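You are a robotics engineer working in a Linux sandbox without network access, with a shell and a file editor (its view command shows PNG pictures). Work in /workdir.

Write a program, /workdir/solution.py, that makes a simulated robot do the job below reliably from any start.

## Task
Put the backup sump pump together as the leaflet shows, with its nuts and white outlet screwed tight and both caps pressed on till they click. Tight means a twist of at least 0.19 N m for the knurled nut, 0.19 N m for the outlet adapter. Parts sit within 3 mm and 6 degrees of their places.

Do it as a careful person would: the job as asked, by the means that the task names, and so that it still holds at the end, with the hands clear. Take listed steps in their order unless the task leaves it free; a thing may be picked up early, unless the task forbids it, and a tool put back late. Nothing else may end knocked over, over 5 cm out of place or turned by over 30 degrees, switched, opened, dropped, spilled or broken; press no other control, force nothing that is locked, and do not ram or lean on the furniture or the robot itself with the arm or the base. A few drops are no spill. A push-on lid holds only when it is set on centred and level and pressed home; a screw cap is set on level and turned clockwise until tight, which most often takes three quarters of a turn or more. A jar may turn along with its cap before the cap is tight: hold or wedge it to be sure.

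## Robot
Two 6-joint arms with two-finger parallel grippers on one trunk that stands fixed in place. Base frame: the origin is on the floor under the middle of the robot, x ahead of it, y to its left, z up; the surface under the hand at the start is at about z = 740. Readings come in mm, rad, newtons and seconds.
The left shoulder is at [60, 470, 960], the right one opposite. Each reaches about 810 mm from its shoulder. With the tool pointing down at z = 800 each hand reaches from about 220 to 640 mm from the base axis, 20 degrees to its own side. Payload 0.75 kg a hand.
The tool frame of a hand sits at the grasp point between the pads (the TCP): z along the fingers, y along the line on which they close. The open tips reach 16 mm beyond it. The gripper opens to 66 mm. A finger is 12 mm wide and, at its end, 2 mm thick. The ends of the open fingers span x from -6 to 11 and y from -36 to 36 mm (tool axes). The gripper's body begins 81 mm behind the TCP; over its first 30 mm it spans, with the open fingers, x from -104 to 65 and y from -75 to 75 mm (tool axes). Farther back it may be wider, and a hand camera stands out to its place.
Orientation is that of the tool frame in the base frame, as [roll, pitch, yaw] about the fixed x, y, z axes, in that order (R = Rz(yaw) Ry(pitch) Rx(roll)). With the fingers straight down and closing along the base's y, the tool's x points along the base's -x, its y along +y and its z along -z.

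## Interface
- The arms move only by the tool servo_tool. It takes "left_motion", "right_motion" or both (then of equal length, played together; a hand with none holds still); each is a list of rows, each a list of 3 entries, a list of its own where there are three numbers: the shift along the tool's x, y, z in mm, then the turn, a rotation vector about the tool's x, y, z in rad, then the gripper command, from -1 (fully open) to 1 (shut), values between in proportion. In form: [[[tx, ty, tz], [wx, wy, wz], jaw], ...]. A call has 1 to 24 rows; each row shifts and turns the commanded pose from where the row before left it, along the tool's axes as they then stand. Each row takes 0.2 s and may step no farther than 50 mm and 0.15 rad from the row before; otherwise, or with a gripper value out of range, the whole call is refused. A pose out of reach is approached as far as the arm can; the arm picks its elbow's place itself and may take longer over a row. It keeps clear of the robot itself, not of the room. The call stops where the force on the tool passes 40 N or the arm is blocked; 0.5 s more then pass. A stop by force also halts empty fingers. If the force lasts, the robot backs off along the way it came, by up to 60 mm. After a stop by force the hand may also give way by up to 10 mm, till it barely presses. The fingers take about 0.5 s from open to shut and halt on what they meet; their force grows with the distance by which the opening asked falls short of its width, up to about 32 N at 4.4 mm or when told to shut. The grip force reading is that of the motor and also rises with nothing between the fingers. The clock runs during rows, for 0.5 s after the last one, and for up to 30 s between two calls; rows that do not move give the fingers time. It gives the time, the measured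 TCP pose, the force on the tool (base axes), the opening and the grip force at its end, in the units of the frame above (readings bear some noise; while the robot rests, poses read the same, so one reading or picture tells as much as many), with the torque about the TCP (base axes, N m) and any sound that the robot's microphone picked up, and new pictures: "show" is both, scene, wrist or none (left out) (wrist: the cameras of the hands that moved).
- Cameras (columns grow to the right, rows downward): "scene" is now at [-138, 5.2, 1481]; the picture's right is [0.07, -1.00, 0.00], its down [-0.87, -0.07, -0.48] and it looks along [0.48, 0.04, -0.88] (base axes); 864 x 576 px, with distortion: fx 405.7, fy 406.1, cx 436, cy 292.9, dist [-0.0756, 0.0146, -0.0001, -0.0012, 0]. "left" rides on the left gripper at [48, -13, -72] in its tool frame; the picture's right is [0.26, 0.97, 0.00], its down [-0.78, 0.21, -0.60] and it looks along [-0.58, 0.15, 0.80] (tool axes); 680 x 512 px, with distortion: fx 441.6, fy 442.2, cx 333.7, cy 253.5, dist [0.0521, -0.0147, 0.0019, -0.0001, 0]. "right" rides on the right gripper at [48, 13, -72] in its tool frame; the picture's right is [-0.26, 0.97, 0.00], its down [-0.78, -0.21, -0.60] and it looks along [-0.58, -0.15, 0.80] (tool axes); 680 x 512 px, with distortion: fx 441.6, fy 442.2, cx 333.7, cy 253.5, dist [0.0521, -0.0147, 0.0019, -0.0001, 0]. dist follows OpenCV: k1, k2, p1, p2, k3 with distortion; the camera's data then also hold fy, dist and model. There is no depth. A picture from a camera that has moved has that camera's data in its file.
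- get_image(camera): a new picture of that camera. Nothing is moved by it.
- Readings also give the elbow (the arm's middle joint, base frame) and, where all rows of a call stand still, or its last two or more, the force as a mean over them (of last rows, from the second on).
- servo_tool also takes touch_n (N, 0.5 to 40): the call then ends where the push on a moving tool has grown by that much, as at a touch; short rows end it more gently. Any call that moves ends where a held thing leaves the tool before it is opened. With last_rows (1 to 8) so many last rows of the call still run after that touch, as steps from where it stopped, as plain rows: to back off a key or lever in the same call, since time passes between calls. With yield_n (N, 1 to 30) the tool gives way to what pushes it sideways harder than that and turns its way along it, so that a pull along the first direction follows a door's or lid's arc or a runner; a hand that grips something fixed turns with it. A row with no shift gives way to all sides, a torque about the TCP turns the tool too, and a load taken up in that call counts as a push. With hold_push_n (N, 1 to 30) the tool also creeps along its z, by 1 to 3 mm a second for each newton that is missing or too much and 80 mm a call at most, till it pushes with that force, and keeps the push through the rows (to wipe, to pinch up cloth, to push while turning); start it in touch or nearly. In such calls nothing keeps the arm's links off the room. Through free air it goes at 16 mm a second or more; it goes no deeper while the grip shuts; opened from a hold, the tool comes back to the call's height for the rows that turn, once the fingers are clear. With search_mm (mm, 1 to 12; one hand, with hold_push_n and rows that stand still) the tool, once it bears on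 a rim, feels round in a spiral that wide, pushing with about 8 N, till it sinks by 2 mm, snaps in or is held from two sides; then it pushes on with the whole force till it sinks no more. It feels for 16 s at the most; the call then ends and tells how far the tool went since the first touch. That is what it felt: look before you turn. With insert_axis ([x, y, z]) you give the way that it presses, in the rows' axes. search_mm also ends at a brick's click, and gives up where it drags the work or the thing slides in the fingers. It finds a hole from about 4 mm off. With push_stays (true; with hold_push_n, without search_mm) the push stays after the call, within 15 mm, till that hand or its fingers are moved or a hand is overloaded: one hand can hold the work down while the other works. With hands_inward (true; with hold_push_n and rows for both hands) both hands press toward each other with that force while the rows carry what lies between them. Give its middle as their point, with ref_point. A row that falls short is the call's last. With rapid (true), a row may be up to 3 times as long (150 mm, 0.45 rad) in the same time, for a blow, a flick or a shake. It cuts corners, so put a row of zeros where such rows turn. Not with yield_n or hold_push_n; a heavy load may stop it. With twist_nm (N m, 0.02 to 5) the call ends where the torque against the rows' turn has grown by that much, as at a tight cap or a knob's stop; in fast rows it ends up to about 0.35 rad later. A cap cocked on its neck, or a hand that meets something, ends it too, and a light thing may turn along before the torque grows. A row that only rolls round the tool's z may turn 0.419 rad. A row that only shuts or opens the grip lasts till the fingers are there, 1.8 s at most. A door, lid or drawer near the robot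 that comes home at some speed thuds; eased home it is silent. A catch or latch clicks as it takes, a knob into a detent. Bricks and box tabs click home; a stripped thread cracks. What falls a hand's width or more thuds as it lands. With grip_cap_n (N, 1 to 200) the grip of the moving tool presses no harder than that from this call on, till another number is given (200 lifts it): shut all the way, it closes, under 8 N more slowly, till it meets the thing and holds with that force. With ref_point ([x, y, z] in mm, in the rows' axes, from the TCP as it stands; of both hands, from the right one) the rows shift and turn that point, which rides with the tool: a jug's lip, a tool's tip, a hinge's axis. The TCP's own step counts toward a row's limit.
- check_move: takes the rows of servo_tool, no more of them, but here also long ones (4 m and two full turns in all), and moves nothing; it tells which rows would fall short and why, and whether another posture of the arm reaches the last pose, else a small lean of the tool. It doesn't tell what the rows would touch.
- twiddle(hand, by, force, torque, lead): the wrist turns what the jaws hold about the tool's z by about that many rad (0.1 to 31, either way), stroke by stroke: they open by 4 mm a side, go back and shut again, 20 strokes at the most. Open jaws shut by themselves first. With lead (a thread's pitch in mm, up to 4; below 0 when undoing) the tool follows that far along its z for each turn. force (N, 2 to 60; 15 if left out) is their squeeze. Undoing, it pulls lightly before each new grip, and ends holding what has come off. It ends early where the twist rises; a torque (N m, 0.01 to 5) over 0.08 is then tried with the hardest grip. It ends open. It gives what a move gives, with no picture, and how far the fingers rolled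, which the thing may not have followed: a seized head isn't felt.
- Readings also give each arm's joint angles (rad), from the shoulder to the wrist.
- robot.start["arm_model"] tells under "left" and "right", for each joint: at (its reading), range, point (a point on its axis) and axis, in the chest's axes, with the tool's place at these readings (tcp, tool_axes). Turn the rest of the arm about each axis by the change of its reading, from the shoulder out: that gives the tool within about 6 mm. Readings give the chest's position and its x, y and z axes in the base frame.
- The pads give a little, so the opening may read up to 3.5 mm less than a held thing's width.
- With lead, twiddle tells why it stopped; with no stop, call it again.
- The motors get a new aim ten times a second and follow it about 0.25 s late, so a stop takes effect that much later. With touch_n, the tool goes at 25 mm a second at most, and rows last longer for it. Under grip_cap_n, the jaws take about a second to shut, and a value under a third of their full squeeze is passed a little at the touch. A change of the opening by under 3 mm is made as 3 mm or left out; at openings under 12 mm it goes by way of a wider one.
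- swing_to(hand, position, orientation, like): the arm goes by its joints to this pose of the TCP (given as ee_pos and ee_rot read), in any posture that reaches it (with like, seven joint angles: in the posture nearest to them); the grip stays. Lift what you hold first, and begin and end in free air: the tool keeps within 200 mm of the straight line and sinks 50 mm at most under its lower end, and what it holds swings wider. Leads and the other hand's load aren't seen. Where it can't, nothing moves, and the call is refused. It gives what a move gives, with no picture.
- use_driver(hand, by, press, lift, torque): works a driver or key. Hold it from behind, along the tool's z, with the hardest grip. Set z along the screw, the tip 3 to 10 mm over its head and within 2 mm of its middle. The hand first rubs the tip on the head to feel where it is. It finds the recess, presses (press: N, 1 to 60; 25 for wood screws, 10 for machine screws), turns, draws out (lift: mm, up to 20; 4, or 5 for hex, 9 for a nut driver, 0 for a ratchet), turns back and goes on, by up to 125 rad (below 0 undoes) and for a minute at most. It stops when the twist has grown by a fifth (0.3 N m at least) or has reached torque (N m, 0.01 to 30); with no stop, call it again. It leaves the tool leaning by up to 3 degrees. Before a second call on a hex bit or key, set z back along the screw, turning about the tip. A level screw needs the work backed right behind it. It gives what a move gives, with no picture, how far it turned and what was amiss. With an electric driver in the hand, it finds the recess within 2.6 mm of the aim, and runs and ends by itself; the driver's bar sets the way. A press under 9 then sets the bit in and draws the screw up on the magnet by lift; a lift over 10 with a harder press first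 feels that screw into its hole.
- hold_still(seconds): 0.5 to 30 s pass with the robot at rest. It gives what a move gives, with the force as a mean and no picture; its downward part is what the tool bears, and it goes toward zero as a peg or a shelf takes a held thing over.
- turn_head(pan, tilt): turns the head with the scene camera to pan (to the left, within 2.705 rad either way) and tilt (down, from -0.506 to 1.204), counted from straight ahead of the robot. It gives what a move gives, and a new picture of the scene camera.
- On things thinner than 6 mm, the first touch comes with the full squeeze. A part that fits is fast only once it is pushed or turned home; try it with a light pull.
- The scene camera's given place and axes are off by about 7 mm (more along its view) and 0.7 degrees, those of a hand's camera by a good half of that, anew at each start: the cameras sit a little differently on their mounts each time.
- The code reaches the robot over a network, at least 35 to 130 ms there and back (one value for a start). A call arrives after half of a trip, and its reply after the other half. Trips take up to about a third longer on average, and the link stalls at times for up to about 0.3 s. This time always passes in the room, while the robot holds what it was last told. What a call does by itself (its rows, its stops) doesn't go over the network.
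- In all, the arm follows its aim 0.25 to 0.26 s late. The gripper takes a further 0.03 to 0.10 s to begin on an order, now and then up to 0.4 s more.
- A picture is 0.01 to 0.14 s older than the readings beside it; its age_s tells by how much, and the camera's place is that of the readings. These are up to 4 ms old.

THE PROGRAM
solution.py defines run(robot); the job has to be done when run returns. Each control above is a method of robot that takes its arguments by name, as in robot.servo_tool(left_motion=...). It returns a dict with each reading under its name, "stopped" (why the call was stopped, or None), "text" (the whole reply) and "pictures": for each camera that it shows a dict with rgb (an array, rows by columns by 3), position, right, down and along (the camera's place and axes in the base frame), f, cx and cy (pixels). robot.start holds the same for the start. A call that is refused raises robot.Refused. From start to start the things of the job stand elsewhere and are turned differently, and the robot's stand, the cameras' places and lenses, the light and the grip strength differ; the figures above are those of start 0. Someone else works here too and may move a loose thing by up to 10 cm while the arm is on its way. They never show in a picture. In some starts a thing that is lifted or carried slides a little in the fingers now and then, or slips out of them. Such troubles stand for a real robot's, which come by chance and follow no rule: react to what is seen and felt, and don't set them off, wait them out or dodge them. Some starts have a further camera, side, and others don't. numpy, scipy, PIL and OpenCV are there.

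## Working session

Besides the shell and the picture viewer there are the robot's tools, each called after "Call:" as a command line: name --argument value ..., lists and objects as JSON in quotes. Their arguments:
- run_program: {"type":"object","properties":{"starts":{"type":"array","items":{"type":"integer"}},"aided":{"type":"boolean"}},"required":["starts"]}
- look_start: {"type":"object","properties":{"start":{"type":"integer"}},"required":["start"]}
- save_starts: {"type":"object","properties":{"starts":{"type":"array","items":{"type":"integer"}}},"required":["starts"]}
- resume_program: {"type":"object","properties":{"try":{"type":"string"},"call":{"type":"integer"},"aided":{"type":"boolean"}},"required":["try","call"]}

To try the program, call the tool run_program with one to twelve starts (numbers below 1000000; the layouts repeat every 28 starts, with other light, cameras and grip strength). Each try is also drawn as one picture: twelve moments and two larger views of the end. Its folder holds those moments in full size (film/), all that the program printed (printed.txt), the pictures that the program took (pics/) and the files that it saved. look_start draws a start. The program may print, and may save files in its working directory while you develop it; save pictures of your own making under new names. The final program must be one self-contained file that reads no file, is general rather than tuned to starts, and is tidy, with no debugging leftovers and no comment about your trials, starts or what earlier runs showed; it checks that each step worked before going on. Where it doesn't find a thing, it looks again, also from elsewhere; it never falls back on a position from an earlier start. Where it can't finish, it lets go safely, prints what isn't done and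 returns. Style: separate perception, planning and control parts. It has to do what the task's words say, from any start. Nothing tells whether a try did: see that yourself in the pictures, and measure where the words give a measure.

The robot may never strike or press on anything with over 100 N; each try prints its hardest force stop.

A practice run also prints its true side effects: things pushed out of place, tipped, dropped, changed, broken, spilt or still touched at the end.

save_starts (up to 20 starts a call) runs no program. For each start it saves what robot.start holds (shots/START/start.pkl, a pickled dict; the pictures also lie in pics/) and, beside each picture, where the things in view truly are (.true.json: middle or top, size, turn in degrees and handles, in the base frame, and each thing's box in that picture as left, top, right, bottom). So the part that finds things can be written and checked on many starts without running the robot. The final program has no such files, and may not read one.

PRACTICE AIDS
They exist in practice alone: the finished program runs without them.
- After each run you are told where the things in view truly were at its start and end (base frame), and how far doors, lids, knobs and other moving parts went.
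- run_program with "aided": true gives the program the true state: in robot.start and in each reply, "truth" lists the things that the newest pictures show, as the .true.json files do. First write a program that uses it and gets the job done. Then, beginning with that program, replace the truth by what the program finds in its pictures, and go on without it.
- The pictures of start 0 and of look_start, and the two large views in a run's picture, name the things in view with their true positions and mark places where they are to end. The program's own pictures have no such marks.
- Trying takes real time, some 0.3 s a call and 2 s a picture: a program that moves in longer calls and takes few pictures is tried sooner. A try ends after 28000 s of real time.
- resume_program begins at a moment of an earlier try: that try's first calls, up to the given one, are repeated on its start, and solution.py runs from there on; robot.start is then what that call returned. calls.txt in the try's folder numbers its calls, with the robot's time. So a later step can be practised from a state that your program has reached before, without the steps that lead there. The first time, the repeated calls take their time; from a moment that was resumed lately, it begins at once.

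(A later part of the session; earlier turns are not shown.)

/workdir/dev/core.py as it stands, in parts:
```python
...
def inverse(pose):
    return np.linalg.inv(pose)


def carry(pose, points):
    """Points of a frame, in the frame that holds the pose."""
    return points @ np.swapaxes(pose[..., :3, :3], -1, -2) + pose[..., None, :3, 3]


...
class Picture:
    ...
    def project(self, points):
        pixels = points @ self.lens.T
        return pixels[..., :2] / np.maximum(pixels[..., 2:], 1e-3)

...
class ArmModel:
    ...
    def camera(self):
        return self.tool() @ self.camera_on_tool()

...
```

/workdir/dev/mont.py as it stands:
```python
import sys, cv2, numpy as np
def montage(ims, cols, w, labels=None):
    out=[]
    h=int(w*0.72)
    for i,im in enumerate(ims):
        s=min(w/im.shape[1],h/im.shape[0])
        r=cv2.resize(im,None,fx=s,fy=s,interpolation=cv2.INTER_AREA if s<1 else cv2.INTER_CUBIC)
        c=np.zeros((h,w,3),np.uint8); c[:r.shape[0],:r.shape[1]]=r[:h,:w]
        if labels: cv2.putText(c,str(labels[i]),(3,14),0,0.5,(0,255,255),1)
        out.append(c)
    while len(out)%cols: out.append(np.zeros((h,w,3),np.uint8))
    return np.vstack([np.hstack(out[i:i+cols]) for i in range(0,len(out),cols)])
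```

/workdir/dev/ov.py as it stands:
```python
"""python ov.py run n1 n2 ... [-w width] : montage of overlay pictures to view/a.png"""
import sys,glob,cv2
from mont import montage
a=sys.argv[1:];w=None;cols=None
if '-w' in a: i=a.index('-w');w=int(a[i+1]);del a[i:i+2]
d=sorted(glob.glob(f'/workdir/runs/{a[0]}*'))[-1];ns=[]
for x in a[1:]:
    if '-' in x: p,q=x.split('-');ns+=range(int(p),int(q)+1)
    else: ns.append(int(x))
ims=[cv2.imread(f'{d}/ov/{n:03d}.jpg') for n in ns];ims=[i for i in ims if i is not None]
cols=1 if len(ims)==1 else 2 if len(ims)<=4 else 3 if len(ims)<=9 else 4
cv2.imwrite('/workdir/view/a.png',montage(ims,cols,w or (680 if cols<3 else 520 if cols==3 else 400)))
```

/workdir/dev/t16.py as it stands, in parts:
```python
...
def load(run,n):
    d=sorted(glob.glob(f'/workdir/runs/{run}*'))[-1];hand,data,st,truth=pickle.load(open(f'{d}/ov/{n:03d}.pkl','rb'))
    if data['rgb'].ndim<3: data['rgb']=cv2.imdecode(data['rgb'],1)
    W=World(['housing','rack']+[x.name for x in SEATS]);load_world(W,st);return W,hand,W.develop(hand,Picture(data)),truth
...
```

View /workdir/view/a.png

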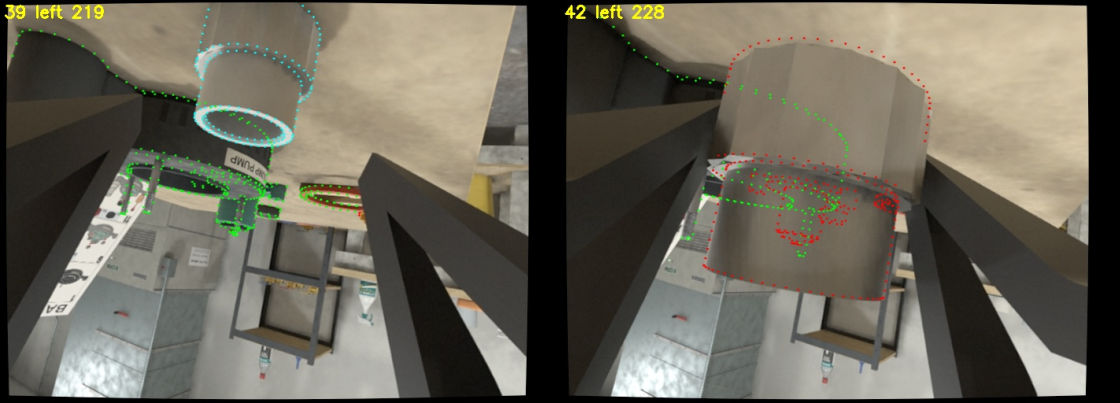

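```bash
cd /workdir/dev; cat src/30_vision.py src/40_world.py
```

```text
# ======================================================================================
# Perception: single pictures
# ======================================================================================

# Brightness, red over green and blue over green, as logarithms.
TONE_AXES = np.array([[1 / 3, 1 / 3, 1 / 3], [1, -1, 0], [0, -1, 1]], np.float32)
TONE_WEIGHTS = np.array([0.6, 1.3, 1.3])
# Each material's tone against that of the bench top, and its spread.
TONES, TONE_SPREADS = np.array([
    [(-0.10, 0.00, 0.00), (0.22, 0.025, 0.03)],
    [(0.28, 0.00, 0.01), (0.12, 0.025, 0.03)],
    [(-0.30, 0.00, 0.02), (0.30, 0.04, 0.06)],
    [(-0.93, -0.08, 0.16), (0.38, 0.06, 0.08)],
    [(0.12, -0.10, 0.19), (0.36, 0.05, 0.07)],
    [(-0.50, 0.15, -0.50), (0.48, 0.10, 0.24)],
    [(0.05, -0.08, 0.15), (0.28, 0.035, 0.055)],
    [(-0.10, -0.09, 0.17), (0.24, 0.04, 0.06)],
    [(-0.58, -0.47, 0.13), (0.40, 0.14, 0.07)],
    [(-0.40, 0.24, -0.87), (0.36, 0.09, 0.34)],
    [(-0.52, 0.70, 0.00), (0.32, 0.18, 0.12)],
    [(-0.35, 0.50, -0.40), (0.30, 0.13, 0.18)],
    [(-0.48, -0.50, 0.66), (0.28, 0.14, 0.12)],
], np.float32).transpose(1, 0, 2)
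SHINY = [MATERIALS.index(name) for name in ('mirror', 'steel', 'brass', 'grey')]
TONE_LOW, TONE_STEP, TONE_COUNT = np.float32([-2.0, -1.0, -1.8]), np.float32([0.1, 0.02, 0.025]), (32, 116, 120)


def likeness_tables():
    """For each material and each tone, how much that tone speaks for the material, from 0 to 1."""
    tones = TONE_LOW + TONE_STEP * np.indices(TONE_COUNT, np.float32).reshape(3, -1).T
    densities = np.array([(1 + (((tones - tone) / spread) ** 2).sum(1) / 8) ** -5.5 / spread.prod()
                          for tone, spread in zip(TONES, TONE_SPREADS)])
    densities[MIRROR] = 0
    return densities / (0.9 * densities + 0.1 * densities.max(0) + 0.5 * densities[0] * (densities != densities[0]) + 4)


LIKENESS = likeness_tables()


class Picture:
    """One undistorted picture of a hand camera. Poses and points given to it are in the camera's frame."""

    def __init__(self, data):
        self.lens = np.array([[data['f'], 0, data['cx']], [0, data.get('fy', data['f']), data['cy']], [0, 0, 1.0]])
        distortion = np.array(data.get('dist', np.zeros(5)), float)
        self.rgb = cv2.undistort(np.ascontiguousarray(data['rgb']), self.lens, distortion)
        self.smooth = cv2.GaussianBlur(self.rgb.astype(np.float32), (0, 0), 0.7)
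        self.tone = np.log(cv2.GaussianBlur(self.smooth, (0, 0), 0.8) + 12) @ TONE_AXES.T
        self.size = np.array(self.rgb.shape[1::-1])
        inside = cv2.undistort(np.full(self.rgb.shape[:2], 255, np.uint8), self.lens, distortion)
        self.free = cv2.erode(inside, np.ones((5, 5)), borderValue=0) > 250
        self.bench = np.zeros(3, np.float32)
        self.maps = {}
        self.data = data  # dev

    def project(self, points):
        pixels = points @ self.lens.T
        return pixels[..., :2] / np.maximum(pixels[..., 2:], 1e-3)

    def rays(self, pixels):
        return unit(np.c_[pixels, np.ones(len(pixels))] @ np.linalg.inv(self.lens).T)

    def grid(self, step, low=(0, 0), high=None):
        high = self.size if high is None else high
        return np.stack(np.meshgrid(np.arange(low[0], high[0], step), np.arange(low[1], high[1], step)), -1)

    def at(self, layer, pixels):
        index = np.clip(np.rint(pixels), 0, self.size - 1).astype(int)
        return layer[index[..., 1], index[..., 0]]

    def mark(self, layer, points, margin):
        """Set a layer to 1 within the outline of the points and a margin round it."""
        if points[:, 2].mean() > 10:
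            outline = cv2.convexHull(np.clip(self.project(points), -9000, 9000).astype(np.int32))
            cv2.fillConvexPoly(layer, outline, 1)
            cv2.polylines(layer, [outline], True, 1, 2 * margin)

    def hide_fingers(self, mount, width):
        hidden = np.zeros(self.free.shape, np.uint8)
        for side in (-1, 1):
            finger = [finger_point(side, corner, length, width) for corner in range(4) for length in (0, 80)]
            root = [(x, side * (width / 2 + y), z) for y in (8, 34)
                    for x, z in ((15, -32), (26, -44), (30, -56), (30, -70), (-10, -70), (-10, -32))]
            for points in (finger, root):
                self.mark(hidden, carry(inverse(mount), np.array(points, float)), 4)
        self.free &= hidden == 0

    def hide_balls(self, centres, radii):
        hidden = np.zeros(self.free.shape, np.uint8)
        for centre, radius in zip(centres, radii):
            self.mark(hidden, centre + (radius + 2) * heading(np.arange(8) * np.pi / 4), 1)
        self.free &= hidden == 0

    def likeness(self, material):
        """Map from 0 to 1 of how much each pixel looks like the material."""
        if 'index' not in self.maps:
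            index = np.rint((self.tone - self.bench - TONE_LOW) / TONE_STEP).astype(np.int32)
            self.maps['index'] = np.ravel_multi_index(np.moveaxis(index, -1, 0), TONE_COUNT, mode='clip')
        if material not in self.maps:
            self.maps[material] = LIKENESS[material][self.maps['index']]
        return self.maps[material]

    def find_edges(self, pixels, normals, behind, ahead, reach):
        """Offset along each normal to the likeliest edge between two materials, and its strength (0 for none)."""
        line = pixels[:, None] + normals[:, None] * np.arange(-reach - 2, reach + 3)[:, None]
        along = normals[:, None, ::-1] * (1, -1)
        colour = sum(cv2.remap(self.smooth, (line + along * k).astype(np.float32), None, cv2.INTER_LINEAR,
                               borderMode=cv2.BORDER_REPLICATE) for k in (-1.5, 0, 1.5)) / 3
        step = colour[:, 2:] - colour[:, :-2]
        change = (step / ((colour[:, 2:] + colour[:, :-2]) / 2 + 12)) @ TONE_AXES.T * TONE_WEIGHTS
        expected = np.einsum('nsk,nk->ns', change, unit((TONES[ahead] - TONES[behind]) * TONE_WEIGHTS))
        shading, shiny = np.abs(change[..., 0]), np.isin(behind, SHINY) | np.isin(ahead, SHINY)
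        expected = np.where(shiny[:, None], np.maximum(expected, 0.6 * shading), expected)
        contrast = np.where((behind == ahead)[:, None], shading, expected)[:, 1:-1].clip(0)
        size = norm(step)
        peak = (size[:, 1:-1] >= size[:, :-2]) & (size[:, 1:-1] > size[:, 2:]) & self.at(self.free, line[:, 2:-2])
        strength = peak * contrast / (contrast + 0.12)
        offsets = np.arange(-reach, reach + 1)
        best, rows = (strength * np.exp(-(offsets / reach) ** 2)).argmax(1), np.arange(len(pixels))
        before, top, after = (size[rows, best + k] for k in range(3))
        fine = np.clip(0.5 * (before - after) / np.minimum(before - 2 * top + after, -1e-6), -0.5, 0.5)
        return offsets[best] + fine, strength[rows, best] * (strength[rows, best] > 0.13)


def nominal_mount(hand):
    axes = turn(Z, np.radians(-14.8) * SIDE[hand]) @ turn(Y, np.radians(-36.6)) @ turn(Z, np.pi / 2)
    return shift((48, -13 * SIDE[hand], -72)) @ axes


def fit_mount(hand, pictures):
    """The camera's true pose on the tool, from the edges of the open fingers."""
    points, directions, insides = [], [], []
    for side in (-1, 1):
        for start, end, count in (((0, 0), (1, 0), 5), ((2, 0), (2, 45), 16), ((0, 0), (0, 45), 16)):
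            a, b = finger_point(side, *start, OPEN), finger_point(side, *end, OPEN)
            points += list(a + np.outer((np.arange(count) + 0.7) / (count + 0.4), b - a))
            directions += [b - a] * count
            insides += [(0, side * (OPEN / 2 + 6), -12)] * count
    points, directions, insides = np.array(points), np.array(directions), np.array(insides)
    dark, table = np.full(len(points), MATERIALS.index('dark')), np.zeros(len(points), int)

    def mount(error):
        return shift(error[:3]) @ nominal_mount(hand) @ from_twist(np.r_[0, 0, 0, error[3:]])

    def seen(error, what):
        return pictures[0].project(carry(inverse(mount(error)), what))

    error = np.zeros(6)
    for reach in (40, 30, 20, 12, 8, 5, 4):
        pixels = seen(error, points)
        normals = unit(seen(error, points + 0.01 * directions) - pixels)[:, ::-1] * (-1, 1)
        normals *= np.sign(((pixels - seen(error, insides)) * normals).sum(1))[:, None]
        offsets, strengths = np.array([p.find_edges(pixels, normals, dark, table, reach) for p in pictures]).swapaxes(0, 1)
        weights = strengths * (strengths > 0.55) * pictures[0].at(pictures[0].free, pixels) / max(0.5, reach / 8)

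        def misfit(trial):
            moved = ((seen(trial, points) - pixels) * normals).sum(1)
            return np.r_[((moved - offsets) * weights).ravel(), trial / (4, 3, 5, 0.006, 0.006, 0.006)]
        error = least_squares(misfit, error, loss='soft_l1', x_scale='jac').x
    return mount(error)


def cast_scene(scene, rays):
    """Depth, index in the scene (-1 for none), face and material that each ray meets first."""
    depth = np.full(len(rays), np.inf)
    owner, face, material = np.full(len(rays), -1), np.zeros(len(rays), int), np.zeros(len(rays), int)
    for index, (shape, pose) in enumerate(scene):
        middle = spot(pose, (0, 0, shape.height / 2))
        near = np.flatnonzero(middle @ middle - (rays @ middle) ** 2 < shape.radius ** 2 + shape.height ** 2 / 4 + 4)
        if len(near):
            distance, hit = shape.cast(inverse(pose)[:3, 3], rays[near] @ pose[:3, :3])
            first = distance < depth[near]
            near, hit = near[first], hit[first]
            depth[near], owner[near], face[near], material[near] = distance[first], index, hit, shape.materials[hit]
    return depth, owner, face, material


def visible_edges(picture, shape, pose, others):
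    """Edge points of a shape that the picture should show: points, pixels, normals and the materials on both sides."""
    eye = inverse(pose)[:3, 3]
    scene = [(shape, pose)] + others
    points, tangents, outward = shape.outline(eye, 5 * norm(eye - (0, 0, shape.height / 2)) / picture.lens[0, 0])
    placed = carry(pose, points + 0.08 * outward)
    shown = np.flatnonzero((placed[:, 2] > 20) & picture.at(picture.free, picture.project(placed)))
    shown = shown[cast_scene(scene, unit(placed[shown]))[0] > norm(placed[shown])]
    points, pixels = points[shown], picture.project(carry(pose, points[shown]))
    normals = unit(picture.project(carry(pose, points + 0.1 * tangents[shown])) - pixels)[:, ::-1] * (-1, 1)
    beside = np.vstack([pixels + normals * offset for offset in (-0.6, 0.6, -2.2, 2.2)])
    _, owner, face, material = (layer.reshape(4, -1) for layer in cast_scene(scene, picture.rays(beside)))
    face = face + 1000 * owner
    clean = (face[0] != face[1]) & (material[:2] == material[2:]).all(0)
    clean &= (material[0] != material[1]) | (face[:2] == face[2:]).all(0)
    return points[clean], pixels[clean], normals[clean], material[0, clean], material[1, clean]


def pixel_motion(picture, pose, points, directions):
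    """How far each point's pixel moves along a direction for each component of a twist in the shape's frame."""
    placed = carry(pose, points)
    gradient = directions * np.diag(picture.lens)[:2] / placed[:, 2:]
    gradient = np.c_[gradient, -(gradient * placed[:, :2]).sum(1) / placed[:, 2]] @ pose[:3, :3]
    return np.c_[gradient, np.cross(points, gradient)]


@dataclass
class Cover:
    """How well colours agree with a shape's silhouette."""
    score: float = 0.0
    offset: np.ndarray = None
    area: float = 0.0
    share: float = 0.0
    on_bench: float = 0.0


def match_colours(picture, shape, pose, others, reach=0.0):
    """Slide a shape's silhouette by up to reach pixels to where its colours are inside it and not round it."""
    hull = carry(pose, shape.hull)
    if hull[:, 2].max() < 20:
        return Cover()
    corners = picture.project(hull[hull[:, 2] > 10])
    pad = 4 + 0.08 * min(np.ptp(corners, axis=0).max(), 400)
    low, high = np.maximum(corners.min(0) - pad, -reach - 30), np.minimum(corners.max(0) + pad, picture.size + reach + 30)
    if (high - low < 4).any():
        return Cover()
    step = max(1.2, np.sqrt((high - low).prod() / 2500))
    grid = picture.grid(step, low, high)
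    pixels = grid.reshape(-1, 2)
    _, owner, _, material = cast_scene([(shape, pose)] + others, picture.rays(pixels))
    own = owner == 0
    spread = [ndimage.binary_dilation(own.reshape(grid.shape[:2]), iterations=k).ravel() for k in (1, 2 + int(3 / step))]
    band = spread[1] & ~spread[0] & (owner < 0)
    own &= material != MIRROR
    if own.sum() < 8:
        return Cover()
    inside, outside = (np.flatnonzero(mask)[::1 + mask.sum() // 300] for mask in (own, band))
    stride = max(1.0, reach / 10)
    offsets = picture.grid(stride, (-reach, -reach), (reach + 0.5, reach + 0.5)).reshape(-1, 2)

    def mean_likeness(points, materials):
        moved = pixels[points] + offsets[:, None]
        free, value = picture.at(picture.free, moved), np.zeros(moved.shape[:2])
        for kind in np.unique(materials):
            value[:, materials == kind] = picture.at(picture.likeness(kind), moved[:, materials == kind])
        return (value * free).sum(1) / (free.sum(1) + 1e-6), free.sum(1) / max(len(points), 1)

    filled, share = mean_likeness(inside, material[inside])
    spilt, _ = mean_likeness(outside, np.full(len(outside), np.bincount(material[own]).argmax()))
    score = filled * (1 - 0.8 * spilt)
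    best = (score * np.minimum(1, share / max(0.5 * share.max(), 1e-6)) - 0.05 * norm(offsets) / (reach + 1)).argmax()
    on_bench = mean_likeness(outside, np.zeros(len(outside), int))[0][best]
    return Cover(score[best], offsets[best], share[best] * own.sum() * step ** 2, share[best], on_bench)


def match_edges(picture, shape, pose, others, reach=0.0):
    """Slide a shape's edges by up to reach pixels to where the brightness changes most across them."""
    points, pixels, normals, _, _ = visible_edges(picture, shape, pose, others)
    if len(points) < 8:
        return Cover()
    offsets = picture.grid(1.5, (-reach, -reach), (reach + 0.5, reach + 0.5)).reshape(-1, 2)
    moved = pixels + offsets[:, None]
    change = np.abs(picture.at(picture.tone[..., 0], moved + 1.5 * normals) - picture.at(picture.tone[..., 0], moved - 1.5 * normals))
    score = (picture.at(picture.free, moved) * change / (change + 0.06)).mean(1)
    best = (score - 0.1 * (norm(offsets) / (reach + 1)) ** 2).argmax()
    share = picture.at(picture.free, picture.project(carry(pose, shape.hull)) + offsets[best]).mean()
    return Cover(score[best], offsets[best], 20.0 * len(points), share, 1.0)


@dataclass
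class Fit:
    """A shape's pose fitted to edges. The information and the pull are the edges' own, without the prior."""
    pose: np.ndarray
    information: np.ndarray
    pull: np.ndarray
    quality: float
    count: int
    surprise: float


def fit_edges(picture, shape, pose, prior, others, start=np.zeros(6), reach=6):
    """Fit a shape to a picture's edges, given the covariance of its pose; None if too little of it shows."""
< truncated lines 282-366 >
...ian

    def correct(self, change):
        self.errors += change[self.slot]


class Thing:
    """A part or a piece of furniture. Its pose is given in the frame of what carries it, if anything does.

    One that is upset may have fallen over. Its haunt is the seat it was last at, its decoys are places that only looked like it.
    """

    def __init__(self, name, slot):
        self.name, self.shape, self.slot = name, SHAPES[name], slot
        self.carrier, self.local = None, None
        self.rests = [self.shape.resting(tilt) for tilt in np.radians([0, *FALLEN_TILTS.get(name, ())])]
        self.misses, self.fixed, self.upset, self.haunt, self.decoys = 0, False, False, None, []

    @property
    def known(self):
        return self.local is not None and (self.carrier is None or self.in_hand or self.carrier.known)

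    @property
    def pose(self):
        if self.carrier is None:
            return self.local
        return (self.carrier.tool() if self.in_hand else self.carrier.pose) @ self.local

    @property
    def in_hand(self):
        return isinstance(self.carrier, ArmModel)

    @property
    def place(self):
        return self.pose[:3, 3]

    @property
    def loose(self):
        return self.carrier is None and self.name not in ('housing', 'rack')

    @property
    def middle(self):
        return spot(self.pose, self.shape.height / 2 * UP)

    @property
    def fallen(self):
        return not self.in_hand and tilt_of(self.pose) > 1

    def looks(self):
        return self.shape.seen_at(tilt_of(self.pose))

    def at_rest(self, pose):
        """Of the poses in which the thing rests on the bench top, the one most like this."""
        rest = min(self.rests, key=lambda rest: abs(tilt_of(rest) - tilt_of(pose)))
        rest = turn(Z, bearing(pose[:3, Z if lies(rest) else X])) @ rest
        return shift((*(pose - rest)[:2, 3], TABLE)) @ rest

    def with_carriers(self):
        return [self] + (self.carrier.with_carriers() if isinstance(self.carrier, Thing) else [])

    def locate(self, size):
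        base, jacobian = self.carrier.locate(size) if self.carrier else (np.eye(4), np.zeros((6, size)))
        jacobian[:, self.slot] += adjoint(base @ self.local)
        return base @ self.local, jacobian

    def correct(self, change):
        if self.local is not None:
            self.local = self.local @ from_twist(change[self.slot])


def spread_of(across, up, tilt, yaw):
    """Covariance of a pose whose errors are given along and about the level and the upright axes."""
    return np.diag(np.square([across, across, up, tilt, tilt, yaw]))


def turned(covariance, pose):
    """A covariance given in the axes that hold a pose, in the pose's own axes."""
    axes = np.kron(np.eye(2), pose[:3, :3])
    return axes.T @ covariance @ axes


def matcher(thing):
    return match_edges if thing.name in PLAIN and not lies(thing.pose) else match_colours


# How far a part may be off, along and about the tool's axes, when it has been gripped or has slid.
SLIDING = (2.0, 0.5, 2.0, 0.02, 0.05, 0.02)


class World:
    """A Kalman filter over the arms' errors and the things' poses, fed by the edges in the pictures."""

    def __init__(self, names):
        count = len(ArmModel.SPREADS)
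        self.arms = {hand: ArmModel(hand, slice(i * count, (i + 1) * count)) for i, hand in enumerate(SIDE)}
        self.things = [Thing(name, slice(2 * count + 6 * i, 2 * count + 6 * i + 6)) for i, name in enumerate(names)]
        self.covariance = np.diag(np.r_[ArmModel.SPREADS, ArmModel.SPREADS, np.ones(6 * len(names))] ** 2)
        self.size = len(self.covariance)

    def __getitem__(self, name):
        return next(thing for thing in self.things if thing.name == name)

    def known(self, but=()):
        return [thing for thing in self.things if thing.known and thing not in but]

    def put(self, thing, pose, covariance, carrier=None):
        """Start a thing's estimate anew at a pose in the base frame, with a covariance in the base frame's axes."""
        base = np.eye(4) if carrier is None else carrier.locate(self.size)[0]
        thing.carrier, thing.local, thing.misses = carrier, inverse(base) @ pose, 0
        self.covariance[thing.slot], self.covariance[:, thing.slot] = 0, 0
        self.loosen(thing, covariance)

    def loosen(self, thing, covariance):
        self.covariance[thing.slot, thing.slot] += turned(covariance, thing.pose)

    def pin(self, thing, height):
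        """Take it as known that a thing which is estimated to sit this high over its seat is in fact on it."""
        link = self.covariance[thing.slot.start + Z].copy()
        gain = link / (link[thing.slot.start + Z] + 0.15 ** 2)
        self.correct(-height * gain)
        self.covariance -= np.outer(gain, link)

    def correct(self, change):
        for member in [*self.arms.values(), *self.things]:
            member.correct(change)

    def let_slide(self, thing, spreads=(0.3, 0.08, 0.3, 0.003, 0.01, 0.003)):
        """Allow for a held thing's sliding and swivelling between the pads, along and about the tool's axes."""
        motion = adjoint(inverse(thing.local) @ PADS) * spreads
        self.covariance[thing.slot, thing.slot] += motion @ motion.T

    def spin(self, thing, rotation):
        """Take a thing as turned in its own frame."""
        axes = np.eye(self.size)
        axes[thing.slot, thing.slot] = adjoint(inverse(rotation))
        thing.local, self.covariance = thing.local @ rotation, axes @ self.covariance @ axes.T

    def lose(self, thing):
        thing.carrier = thing.local = None

    def moved(self, hand, joints, width):
        """Take new readings. The part of the error that no model explains changes with the distance gone."""
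        arm = self.arms[hand]
        gone = 0 if arm.joints is None else norm((joints - arm.joints) * (1, 1, 1, 0.7, 0.7, 0.4))
        arm.joints, arm.width = joints, width
        if gone > 0.003:
            keep = 0.96 * np.exp(-gone / 0.7)
            index = np.arange(self.size)[arm.slot][arm.WOBBLE]
            arm.errors[arm.WOBBLE] *= keep
            self.covariance[index] *= keep
            self.covariance[:, index] *= keep
            self.covariance[index, index] += (1 - keep ** 2) * arm.SPREADS[arm.WOBBLE] ** 2

    def seen_from(self, hand, thing):
        """A thing's pose in a camera's frame, and that pose's twist for each of the estimate's errors."""
        arm = self.arms[hand]
        tool, motion = arm.locate(self.size)
        camera = tool @ arm.camera_on_tool()
        motion[:, arm.slot][:, arm.MOUNT] = adjoint(camera)
        pose, jacobian = thing.locate(self.size)
        return inverse(camera) @ pose, adjoint(inverse(pose)) @ (jacobian - motion)

    def scene(self, hand, but=()):
        to_camera = inverse(self.arms[hand].camera())
        return [(thing.shape, to_camera @ thing.pose) for thing in self.known(but)]

    def absorb(self, hand, thing, fit):
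        total = np.zeros(self.size)
        for _ in range(3):
            pose, jacobian = self.seen_from(hand, thing)
            link = self.covariance @ jacobian.T
            gain = link @ np.linalg.inv(np.eye(6) + fit.information @ jacobian @ link)
            change = gain @ (fit.information @ (to_twist(inverse(pose) @ fit.pose) + jacobian @ total) + fit.pull) - total
            total += change
            self.correct(change)
        self.covariance -= gain @ fit.information @ link.T
        self.covariance = (self.covariance + self.covariance.T) / 2

    def develop(self, hand, picture):
        """Mask the hands in a picture and take the bench top's colour from it."""
        arm, other = self.arms[hand], self.arms[OTHER[hand]]
        picture.hide_fingers(arm.camera_on_tool(), arm.width)
        if norm(other.tool()[:3, 3] - arm.tool()[:3, 3]) < 250:
            spheres = hand_spheres(other.hand, other.width)
            picture.hide_balls(carry(inverse(arm.camera()) @ other.tool(), spheres[:, :3]), spheres[:, 3])
        pixels = picture.grid(8).reshape(-1, 2)
        rays, tone = picture.rays(pixels), picture.at(picture.tone, pixels)
        x, y, _ = self.on_plane(hand, rays, TABLE).T
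        bare = picture.at(picture.free, pixels) & (cast_scene(self.scene(hand), rays)[1] < 0)
        bare &= (x > 240) & (x < 850) & (y > -460) & (y < 680) & (tone[:, 1] - tone[:, 2] > 0.15) & (tone[:, 0] > 3.9)
        if arm.bench_tone is not None:
            bare &= norm((tone - arm.bench_tone)[:, 1:]) < 0.12
        if bare.mean() > 0.04:
            tone = tone[bare][::3]
            support = (norm((tone[:, None] - tone[::4]) * (0.2, 1, 1)) < 0.05).sum(1)
            arm.bench_tone = np.median(tone[norm((tone - tone[support.argmax()]) * (0.2, 1, 1)) < 0.07], 0)
        picture.bench = np.median(tone, 0) if arm.bench_tone is None else arm.bench_tone
        return picture

    def on_plane(self, hand, rays, height):
        camera = self.arms[hand].camera()
        rays = rays @ camera[:3, :3].T
        return camera[:3, 3] + rays * (height - camera[2, 3]) / np.minimum(rays[:, 2:], -1e-3)

    def shown_area(self, hand, picture, thing):
        """Roughly how many pixels of a thing the picture should show."""
        hull = carry(inverse(self.arms[hand].camera()) @ thing.pose, thing.shape.hull)
        pixels = picture.project(hull)
        shown = (hull[:, 2] > 20) & picture.at(picture.free, pixels)
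        return cv2.contourArea(cv2.convexHull(pixels[shown].astype(np.float32))) * shown.mean() if shown.any() else 0.0

    def measure(self, hand, picture, thing, reach=None):
        """Fit a thing to a picture, searching as far as it may be off; None if too little of it shows."""
        pose, jacobian = self.seen_from(hand, thing)
        prior = jacobian @ self.covariance @ jacobian.T + spread_of(0.05, 0.05, 1e-3, 1e-3)
        shape, others, match = thing.looks(), self.scene(hand, [thing]), matcher(thing)
        doubt = reach / 3.5 if reach else twist_for_offset(picture, shape, pose, prior, np.zeros(2))[1]
        cover = match(picture, shape, pose, others, min(3.5 * doubt, 90) if doubt > 1.5 else 0)
        if cover.area < max(60, doubt ** 2):
            return None
        start = twist_for_offset(picture, shape, pose, prior, cover.offset)[0]
        fit = fit_edges(picture, shape, pose, prior, others, start, 3 + 1.5 * doubt)
        return fit and (fit, match(picture, shape, fit.pose, others))

    def track(self, hand, picture, thing, edges=0.52, both=0.87):
        """Refine the estimate by a thing in a picture. True if it is there, False if not, None if it can't be told.

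        Its edges have to agree by so much, and its edges and colours together by so much.
        """
        measured = self.measure(hand, picture, thing)
        if measured is None:
            return None
        fit, cover = measured
        note('       ', thing.name, 'q%.2f c%.2f s%.0f n%d sh%.2f' % (fit.quality, cover.score, fit.surprise, fit.count, cover.share))
        if fit.quality < edges or fit.quality + 0.5 * min(cover.score, 0.7) < both or fit.surprise > 30:
            return False if cover.share > 0.6 and fit.count > 15 else None
        self.absorb(hand, thing, fit)
        return True

    def state(self):
        return (self.covariance.copy(), [arm.errors.copy() for arm in self.arms.values()],
                [thing.local for thing in self.things])

    def restore(self, state):
        self.covariance = state[0].copy()
        for arm, errors in zip(self.arms.values(), state[1]):
            arm.errors = errors.copy()
        for thing, local in zip(self.things, state[2]):
            thing.local = local

    def slid_poses(self, hand, picture, thing):
        """The poses between the pads in which a held thing best agrees with a picture's colours."""
        to_camera, others = inverse(self.arms[hand].camera()) @ thing.carrier.tool(), self.scene(hand, [thing])
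        swivels = PADS @ turn(Y, np.radians(np.arange(-32, 33, 4))) @ inverse(PADS) @ thing.local
        poses = [shift((x, 0, 0)) @ swivel @ lift(z) for swivel in swivels for x in (-4, 0, 4) for z in (-14, -7, 0, 6)]
        match, shape = matcher(thing), thing.looks()
        covers = [match(picture, shape, to_camera @ pose, others) for pose in poses]
        return [poses[index] for index in np.argsort([-cover.score * min(1, cover.area / 300) for cover in covers])[:4]]

    def regain(self, hand, picture, thing):
        """Look farther round for a thing that may have been pushed or may have slid, and then make do with a fair fit."""
        before, loose = self.state(), thing.carrier is not None or thing.name == 'ring'

        def widen():
            if thing.in_hand:
                self.let_slide(thing, SLIDING)
                yield
                for pose in self.slid_poses(hand, picture, thing):
                    thing.local = pose
                    self.let_slide(thing, SLIDING)
                    yield
            for size in () if thing.in_hand else (3.0, 9.0):
                self.loosen(thing, spread_of(size, size * loose, 0.025 * size * loose, 0.015 * size))
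                yield

        for _ in widen():
            if self.track(hand, picture, thing, 0.66, 0.8 if thing.in_hand else 0.87):
                break
            self.restore(before)
        else:
            if not self.track(hand, picture, thing, 0.42, 0.6 if thing.in_hand else 0.75):
                return False
        thing.misses = 0
        return True

    def observe(self, hand, picture, wanted=None, most=7):
        """Refine the estimate by the wanted things and the largest others in a picture. Returns those that were seen.

        If many then disagree, the thing that was fitted first may have misled, and is tried last instead.
        """
        areas = {thing: self.shown_area(hand, picture, thing) * (0.1 if thing.name in PLAIN else 1) for thing in self.known()}
        order = sorted((thing for thing in areas if areas[thing] > 5), key=areas.get, reverse=True)
        order = [thing for rank, thing in enumerate(order) if wanted is None or rank < most or thing in wanted]
        before, tries = self.state(), []
        for _ in range(3):
            self.restore(before)
            verdicts = {thing: self.track(hand, picture, thing) for thing in order}
            seen, missed = ([thing for thing in order if verdicts[thing] is value] for value in (True, False))
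            tries.append((len(seen) - len(missed), self.state(), seen, missed))
            if not seen or len(missed) < max(2, len(seen) / 2):
                break
            order.append(order.pop(order.index(seen[0])))
        _, state, seen, missed = max(tries, key=lambda attempt: attempt[0])
        self.restore(state)
        seen = {carrier for thing in seen for carrier in thing.with_carriers()}
        for thing in seen.union(missed):
            thing.misses = 0 if thing in seen else thing.misses + 1
        return seen
```

```bash
cd /workdir/dev; cat t16.py; cat > t42.py <<'E'
from t16 import *
# raw and overlaid crops round a thing: python t42.py RUN name size pics...
run,name,r=sys.argv[1],sys.argv[2],int(sys.argv[3]);ims=[];ovs=[]
for n in map(int,sys.argv[4:]):
    W,hand,pic,T=load(run,n);L=[t for t in W.things if t.name==name and t.known];th=sorted(L,key=lambda t:not t.in_hand)[0]
    p=pic.project(carry(inverse(W.arms[hand].camera())@th.pose,np.array([[0,0,th.shape.height*.35]]))[0]);p=tuple(map(float,np.clip(p,r,pic.size-r)))
    for src,out in (((255*(pic.rgb[...,::-1]/255.)**.75).astype(np.uint8),ims),(cv2.imread('/workdir/runs/%s/ov/%03d.jpg'%(run,n)),ovs)):
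        im=cv2.resize(cv2.getRectSubPix(src,(2*r,2*r),p),(300,300),interpolation=cv2.INTER_CUBIC);cv2.putText(im,str(n),(3,18),0,.6,(0,255,255),2);out.append(im)
cv2.imwrite('/workdir/view/a.png',np.vstack([np.hstack(ims),np.hstack(ovs)]))
E
python t42.py 046_start5 shaft 90 43 44 48 50 53; grep -E "^ *2(3[0-5]|8[89]|9[0-9])\.. +shaft" ../runs/046_start5/log.txt | head -40
```

```text
# calibrate a part's model: free fit (no height prior) against the housing in the saved pictures
from vis import *
import core,glob
exec(open('devlib.py').read().split('def dump_world')[1].split('def mark')[0].join(['def dump_world','']))
def load(run,n):
    d=sorted(glob.glob(f'/workdir/runs/{run}*'))[-1];hand,data,st,truth=pickle.load(open(f'{d}/ov/{n:03d}.pkl','rb'))
    if data['rgb'].ndim<3: data['rgb']=cv2.imdecode(data['rgb'],1)
    W=World(['housing','rack']+[x.name for x in SEATS]);load_world(W,st);return W,hand,W.develop(hand,Picture(data)),truth
if __name__=='__main__':
  for r,h in ((12.3,17),(12.0,17),(11.8,17),(12.0,16.5)):
    SHAPES['nut']=lathe('mirror', (3, 0), (8, 0), (8, 3.9), (r, 3.9), (r, h), 'steel', (3, h), 'dark', (3, 0));o=[]
    for n in (1,4,8,12,16):
        W,hand,pic,T=load('022',n);nut=W.things[6];z=77.7-(n-1)*0.3
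        W.put(nut,W['housing'].pose@shift((0,64,z)),spread_of(.3,4,.003,.01),W['housing']);W.observe(hand,pic);o.append(nut.local[:3,3]-(0,64,z))
    print(r,h,*o)
 230.3         shaft q0.94 c0.77 s0 n79 sh0.38
 231.8         shaft q0.92 c0.76 s0 n72 sh0.38
 233.7         shaft q0.81 c0.73 s0 n28 sh0.38
 235.3         shaft q0.66 c0.57 s2 n32 sh0.41
 235.3         shaft q0.59 c0.57 s2 n32 sh0.47
 235.3         shaft q0.59 c0.58 s2 n34 sh0.38
 235.3         shaft q0.61 c0.56 s1 n33 sh0.31
 288.1         shaft q0.94 c0.77 s0 n78 sh0.34
 289.9         shaft q0.91 c0.76 s0 n78 sh0.34
 291.4         shaft q0.92 c0.77 s0 n78 sh0.34
 295.8         shaft q0.92 c0.78 s1 n67 sh0.38
 297.5         shaft q0.91 c0.78 s0 n75 sh0.38
 298.9         shaft q0.95 c0.80 s0 n75 sh0.38
```

View /workdir/view/a.png

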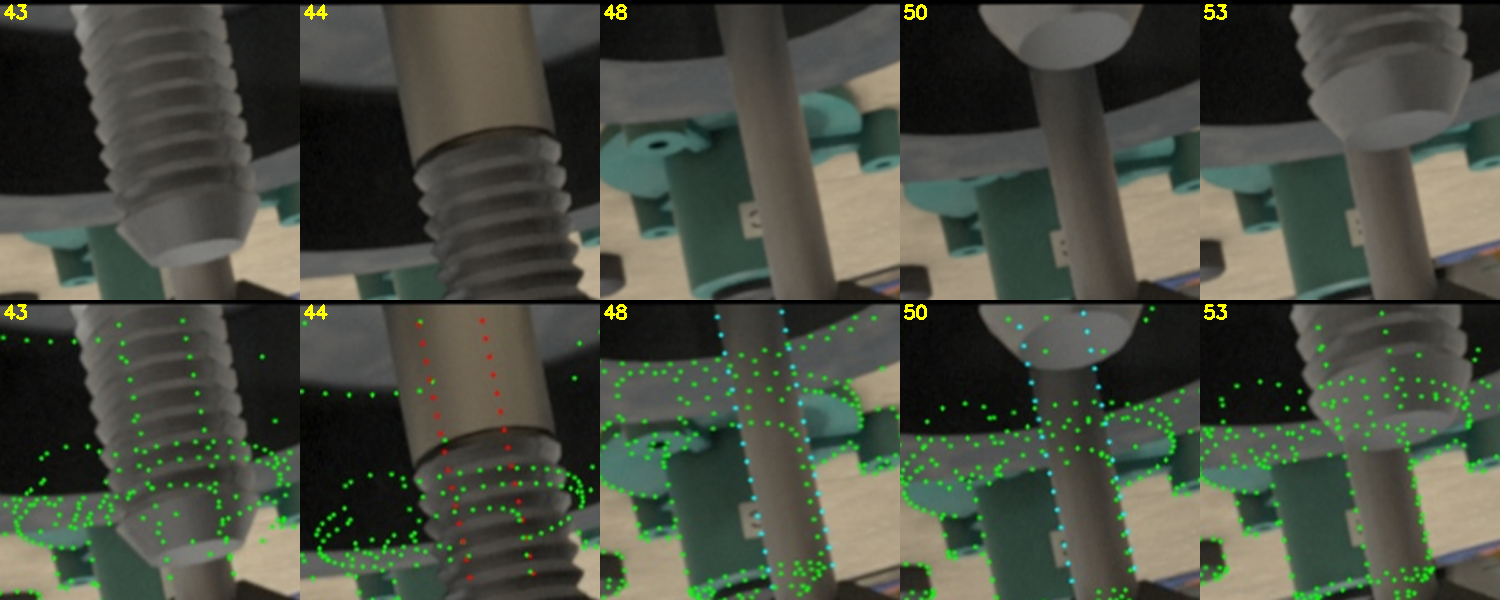

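```bash
cd /workdir/dev; for s in 6 10 22 20 5 7; do r=046_start$s; echo "## $r"; W=150 ./lg $r | grep -E " leg |meeting" | awk '{printf "%s | ", $0} END{print ""}' | sed 's/  */ /g; s/goal \[/[/g; s/leg //g' | fold -w 220; done; python ov.py 046_start5 42 43 -w 560
```

```text
## 046_start6
 177.6 shaft right goal 3.97 [0. 2.2] lean 45.0 | 233.4 impeller left goal 0.01 [0. 1.5] lean 0.0 | 345.1 ring left goal 19.34 [18.5 26. ] lean 0.0 | 376.4 motor left goal 6.63 [ 0.8 12.8] lean 19.0 | 416.3 nut left goal
 0.42 [0. 0.8] lean 0.0 | 416.3 nut left goal 0.1 [0. 0.8] lean 0.0 | 416.3 nut left goal 1.5 [0. 0.8] lean 19.0 | 416.3 nut left goal 0.1 [0. 0.8] lean 0.0 | 541.5 nut left goal 0.5 [0.1 0.8] lean 0.0 | 541.5 nut left g
oal 1.24 [0.1 0.8] lean 19.0 | 541.5 nut left goal 0.5 [0.1 0.8] lean 0.0 | 587.0 nut left goal 0.42 [0. 0.8] lean 0.0 | 716.4 nut left goal 1.44 [0.1 inf] lean 19.0 | 976.0 poppet left goal inf [1.7 inf] lean 0.0 | 976.
0 poppet right bench 9.5 [1.7 inf] lean 41.0 | 1019.8 poppet right bench 9.5 [1.7 inf] lean 41.0 | 1046.5 poppet left goal 1.74 [1.7 inf] lean 0.0 | 1093.0 adapter right bench 5.17 [ 0. inf] lean 0.0 | 1126.2 adapter lef
t goal 0.17 [ 0. inf] lean 0.0 | 1243.2 riser right bench 5.01 [ 0. inf] lean 0.0 | 1279.1 riser left goal 0.01 [ 0. inf] lean 0.0 | 1329.9 rod right hand 11.5 [0.9 1.2] lean 85.0 | 1354.2 meeting 2.81 (array([370.2, -54
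.5, 929.5]), 50.780793003984606, 14.999999999999982) | 1406.9 bumper right goal 3.24 [1.4 1.2] lean 27.0 | 1455.3 float right goal 0.97 [0.4 0.4] lean 19.0 | 1494.2 cap left goal 0.68 [0.2 1.9] lean 0.0 | 1545.0 stop lef
t goal 1.47 [0.3 0.4] lean 19.0 | 
## 046_start10
 345.6 shaft right goal 1.98 [0. 1.4] lean 27.0 | 472.7 impeller left goal 0.0 [0. 0.7] lean 0.0 | 521.6 ring left goal 18.5 [18.5 24.1] lean 0.0 | 550.8 motor left goal 9.35 [ 1.6 10.2] lean 45.0 | 630.6 nut left goal 0
.1 [ 0.1 30.6] lean 0.0 | 630.6 nut left goal 0.25 [ 0.1 30.6] lean 0.0 | 630.6 nut left goal 0.11 [ 0.1 30.6] lean 0.0 | 630.6 nut left goal 0.1 [ 0.1 30.6] lean 0.0 | 759.5 nut left goal 0.15 [0. 1.2] lean 0.0 | 759.5 
nut left goal 0.01 [0. 1.2] lean 0.0 | 759.5 nut left goal 0.01 [0. 1.2] lean 0.0 | 911.7 nut left goal 0.25 [0.1 0.2] lean 0.0 | 1164.7 poppet right goal 2.36 [2.3 2.1] lean 10.0 | 1209.4 adapter right goal 1.21 [0.5 0.
2] lean 10.0 | 1310.6 riser right goal 0.54 [1.1 0.2] lean 10.0 | 1346.7 rod right goal 6.87 [0. 4.9] lean 54.0 | 1383.9 bumper left goal 3.63 [1.7 inf] lean 15.0 | 1433.5 float right bench 5.97 [ 0. inf] lean 0.0 | 1473
.6 float left goal 0.96 [ 0. inf] lean 10.0 | 1528.3 cap left goal 24.05 [0.2 1.4] lean 48.0 | 1528.3 cap left goal 24.05 [0.2 1.4] lean 48.0 | 1566.9 stop right goal 5.39 [0. 2.2] lean 54.0 | 
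## 046_start22
 316.4 shaft right hand 20.27 [ 0. inf] lean 54.0 | 343.4 meeting 4.73 (array([366.2, -6.6, 954.2]), 19.87540170918301, 29.999999999999964) | 390.5 impeller left goal 0.01 [ 0. inf] lean 0.0 | 484.5 ring left goal 18.49 
[18.5 46.8] lean 0.0 | 509.1 motor left goal 10.22 [0.2 inf] lean 27.0 | 567.4 nut left goal 0.43 [ 0. inf] lean 0.0 | 567.4 nut left goal 0.07 [ 0. inf] lean 0.0 | 567.4 nut left goal 0.01 [ 0. inf] lean 0.0 | 567.4 nut
 left goal 0.01 [ 0. inf] lean 0.0 | 711.9 nut left goal 0.42 [ 0. inf] lean 0.0 | 711.9 nut left goal 0.07 [ 0. inf] lean 0.0 | 711.9 nut left goal 0.07 [ 0. inf] lean 0.0 | 866.7 nut left goal 0.47 [0. 1.2] lean 0.0 | 
1098.1 poppet left goal inf [1.7 2.7] lean 0.0 | 1098.1 poppet right goal 10.98 [1.7 2.7] lean 54.0 | 1141.9 poppet right goal 11.02 [1.7 2.8] lean 54.0 | 1182.2 adapter right goal 2.46 [0. 0.8] lean 34.0 | 1315.5 riser 
right goal 2.85 [0.2 1.8] lean 45.0 | 1372.5 rod right hand 10.83 [ 0. inf] lean 85.0 | 1387.8 meeting 2.27 (array([343.6, -46.5, 929.4]), 50.219230974773815, 0.0) | 1433.4 bumper right bench 11.27 [1.6 inf] lean 19.0 | 
1466.9 bumper left goal 3.36 [1.6 inf] lean 27.0 | 1519.8 float right bench 5.46 [ 0. inf] lean 10.0 | 1552.8 float left goal 0.06 [ 0. inf] lean 0.0 | 1608.9 cap left goal 4.14 [0.2 inf] lean 34.0 | 1650.3 stop left goa
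l 1.63 [ 0. inf] lean 19.0 | 
## 046_start20
 233.2 shaft right goal 4.18 [0. 2.5] lean 45.0 | 288.4 impeller left goal 0.01 [0. 1.7] lean 0.0 | 343.6 ring left goal 18.56 [18.5 26.1] lean 0.0 | 369.0 motor left goal 6.61 [ 1.4 13.8] lean 27.0 | 406.9 nut left goal
 1.57 [0.2 inf] lean 27.0 | 406.9 nut left goal 0.42 [0.2 inf] lean 0.0 | 406.9 nut left goal 0.42 [0.2 inf] lean 0.0 | 406.9 nut left goal 0.42 [0.2 inf] lean 0.0 | 555.4 nut left goal 1.82 [ 0. 20.4] lean 27.0 | 555.4 
nut left goal 0.19 [ 0. 20.4] lean 0.0 | 555.4 nut left goal 0.19 [ 0. 20.4] lean 0.0 | 706.5 nut left goal 1.69 [0. 0.6] lean 27.0 | 950.2 poppet right goal 9.66 [2.3 2.3] lean 54.0 | 1002.4 adapter right goal 1.33 [0.4
 0.4] lean 19.0 | 1147.0 riser right goal 1.43 [0.5 0.6] lean 19.0 | 1196.2 rod right hand 14.33 [ 0. inf] lean 45.0 | 1215.3 meeting 4.97 (array([374.4, -6.6, 915.2]), 10.62543526629549, 14.999999999999982) | 1274.2 bum
per right bench 9.14 [1.7 inf] lean 0.0 | 1309.7 bumper left goal 3.28 [1.7 inf] lean 27.0 | 1361.3 float right bench 6.16 [ 0. inf] lean 0.0 | 1398.4 float left goal 1.16 [ 0. inf] lean 19.0 | 1448.0 cap left goal 4.05 
[0.2 2.3] lean 34.0 | 1512.4 stop left goal 0.31 [ 0. inf] lean 0.0 | 
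## 046_start5
 194.6 shaft right goal 8.21 [0. 6.1] lean 54.0 | 493.2 shaft left goal 0.0 [0. 5.9] lean 0.0 | 527.3 impeller left goal 0.19 [0. 5.7] lean 0.0 | 563.1 ring left goal 18.86 [18.5 29.2] lean 0.0 | 588.1 motor left goal 3.
25 [ 0.2 16.1] lean 10.0 | 623.0 nut left goal 0.44 [ 0. inf] lean 0.0 | 623.0 nut left goal 2.57 [ 0. inf] lean 34.0 | 623.0 nut left goal 0.44 [ 0. inf] lean 0.0 | 623.0 nut left goal 0.44 [ 0. inf] lean 0.0 | 761.2 nu
t left goal 0.43 [ 0. inf] lean 0.0 | 761.2 nut left goal 2.72 [ 0. inf] lean 34.0 | 761.2 nut left goal 0.43 [ 0. inf] lean 0.0 | 897.9 nut right goal 2.31 [0. 0.8] lean 34.0 | 1146.5 poppet right goal 3.79 [2. 2.5] lea
n 30.0 | 1202.7 adapter right goal 2.43 [0.2 0.6] lean 34.0 | 1321.4 riser left goal 0.94 [0.2 1.1] lean 19.0 | 1353.0 rod right hand 14.37 [ 0. inf] lean 45.0 | 1380.3 meeting 5.84 (array([369.6, -8.2, 912.5]), 10.58690
0983972884, 29.999999999999964) | 1607.0 rod left bench 18.23 [ 0. inf] lean 95.0 | 1635.4 rod right hand 10.86 [ 0. inf] lean 85.0 | 1665.0 meeting 2.21 (array([344.4, -45.7, 927. ]), 49.41368684662402, 0.0) | 1713.6 bu
mper right bench 9.45 [1.6 inf] lean 0.0 | 1745.5 bumper left goal 3.53 [1.6 inf] lean 27.0 | 1796.3 float right bench 5.01 [ 0. inf] lean 0.0 | 1832.7 float left goal 0.01 [ 0. inf] lean 0.0 | 1880.6 cap left goal 3.22 
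[0.2 3.3] lean 27.0 | 1923.8 stop left goal 3.23 [ 0. inf] lean 34.0 | 
## 046_start7
 211.3 shaft right goal 5.58 [0. 3.8] lean 48.0 | 254.4 impeller left goal 0.19 [0. 2.5] lean 0.0 | 300.6 ring left goal 19.22 [18.5 27. ] lean 0.0 | 327.6 motor left goal 13.0 [ 0.2 15.1] lean 15.0 | 378.4 nut left goal
 0.36 [ 0. inf] lean 0.0 | 378.4 nut left goal 0.47 [ 0. inf] lean 10.0 | 378.4 nut right bench 5.53 [ 0. inf] lean 10.0 | 378.4 nut left goal 0.36 [ 0. inf] lean 0.0 | 524.5 nut left goal 0.55 [ 0. inf] lean 10.0 | 524.
5 nut right bench 5.49 [ 0. inf] lean 10.0 | 524.5 nut left goal 0.55 [ 0. inf] lean 10.0 | 677.1 nut right goal 2.0 [0. 0.9] lean 27.0 | 993.7 poppet right goal 2.78 [2.1 2.3] lean 19.0 | 1034.8 adapter right goal 1.9 [
0.2 0.6] lean 19.0 | 1151.1 riser right goal 2.11 [0.2 1.1] lean 30.0 | 1199.6 rod right hand 14.44 [ 0. inf] lean 45.0 | 1214.5 meeting 26.25 (array([368.2, -6.3, 910.5]), 9.260293750886675, 29.999999999999964) | 1305.6
 rod left goal 0.18 [ 0. inf] lean 0.0 | 1338.7 bumper right bench 12.09 [1.7 inf] lean 27.0 | 1378.0 bumper left goal 3.64 [1.7 inf] lean 15.0 | 1428.9 float right bench 5.04 [ 0. inf] lean 0.0 | 1473.3 float left goal 
0.05 [ 0. inf] lean 0.0 | 1525.0 cap left goal 0.79 [0.2 2.6] lean 0.0 | 1560.7 stop left goal 3.42 [ 0. inf] lean 34.0 | 
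```

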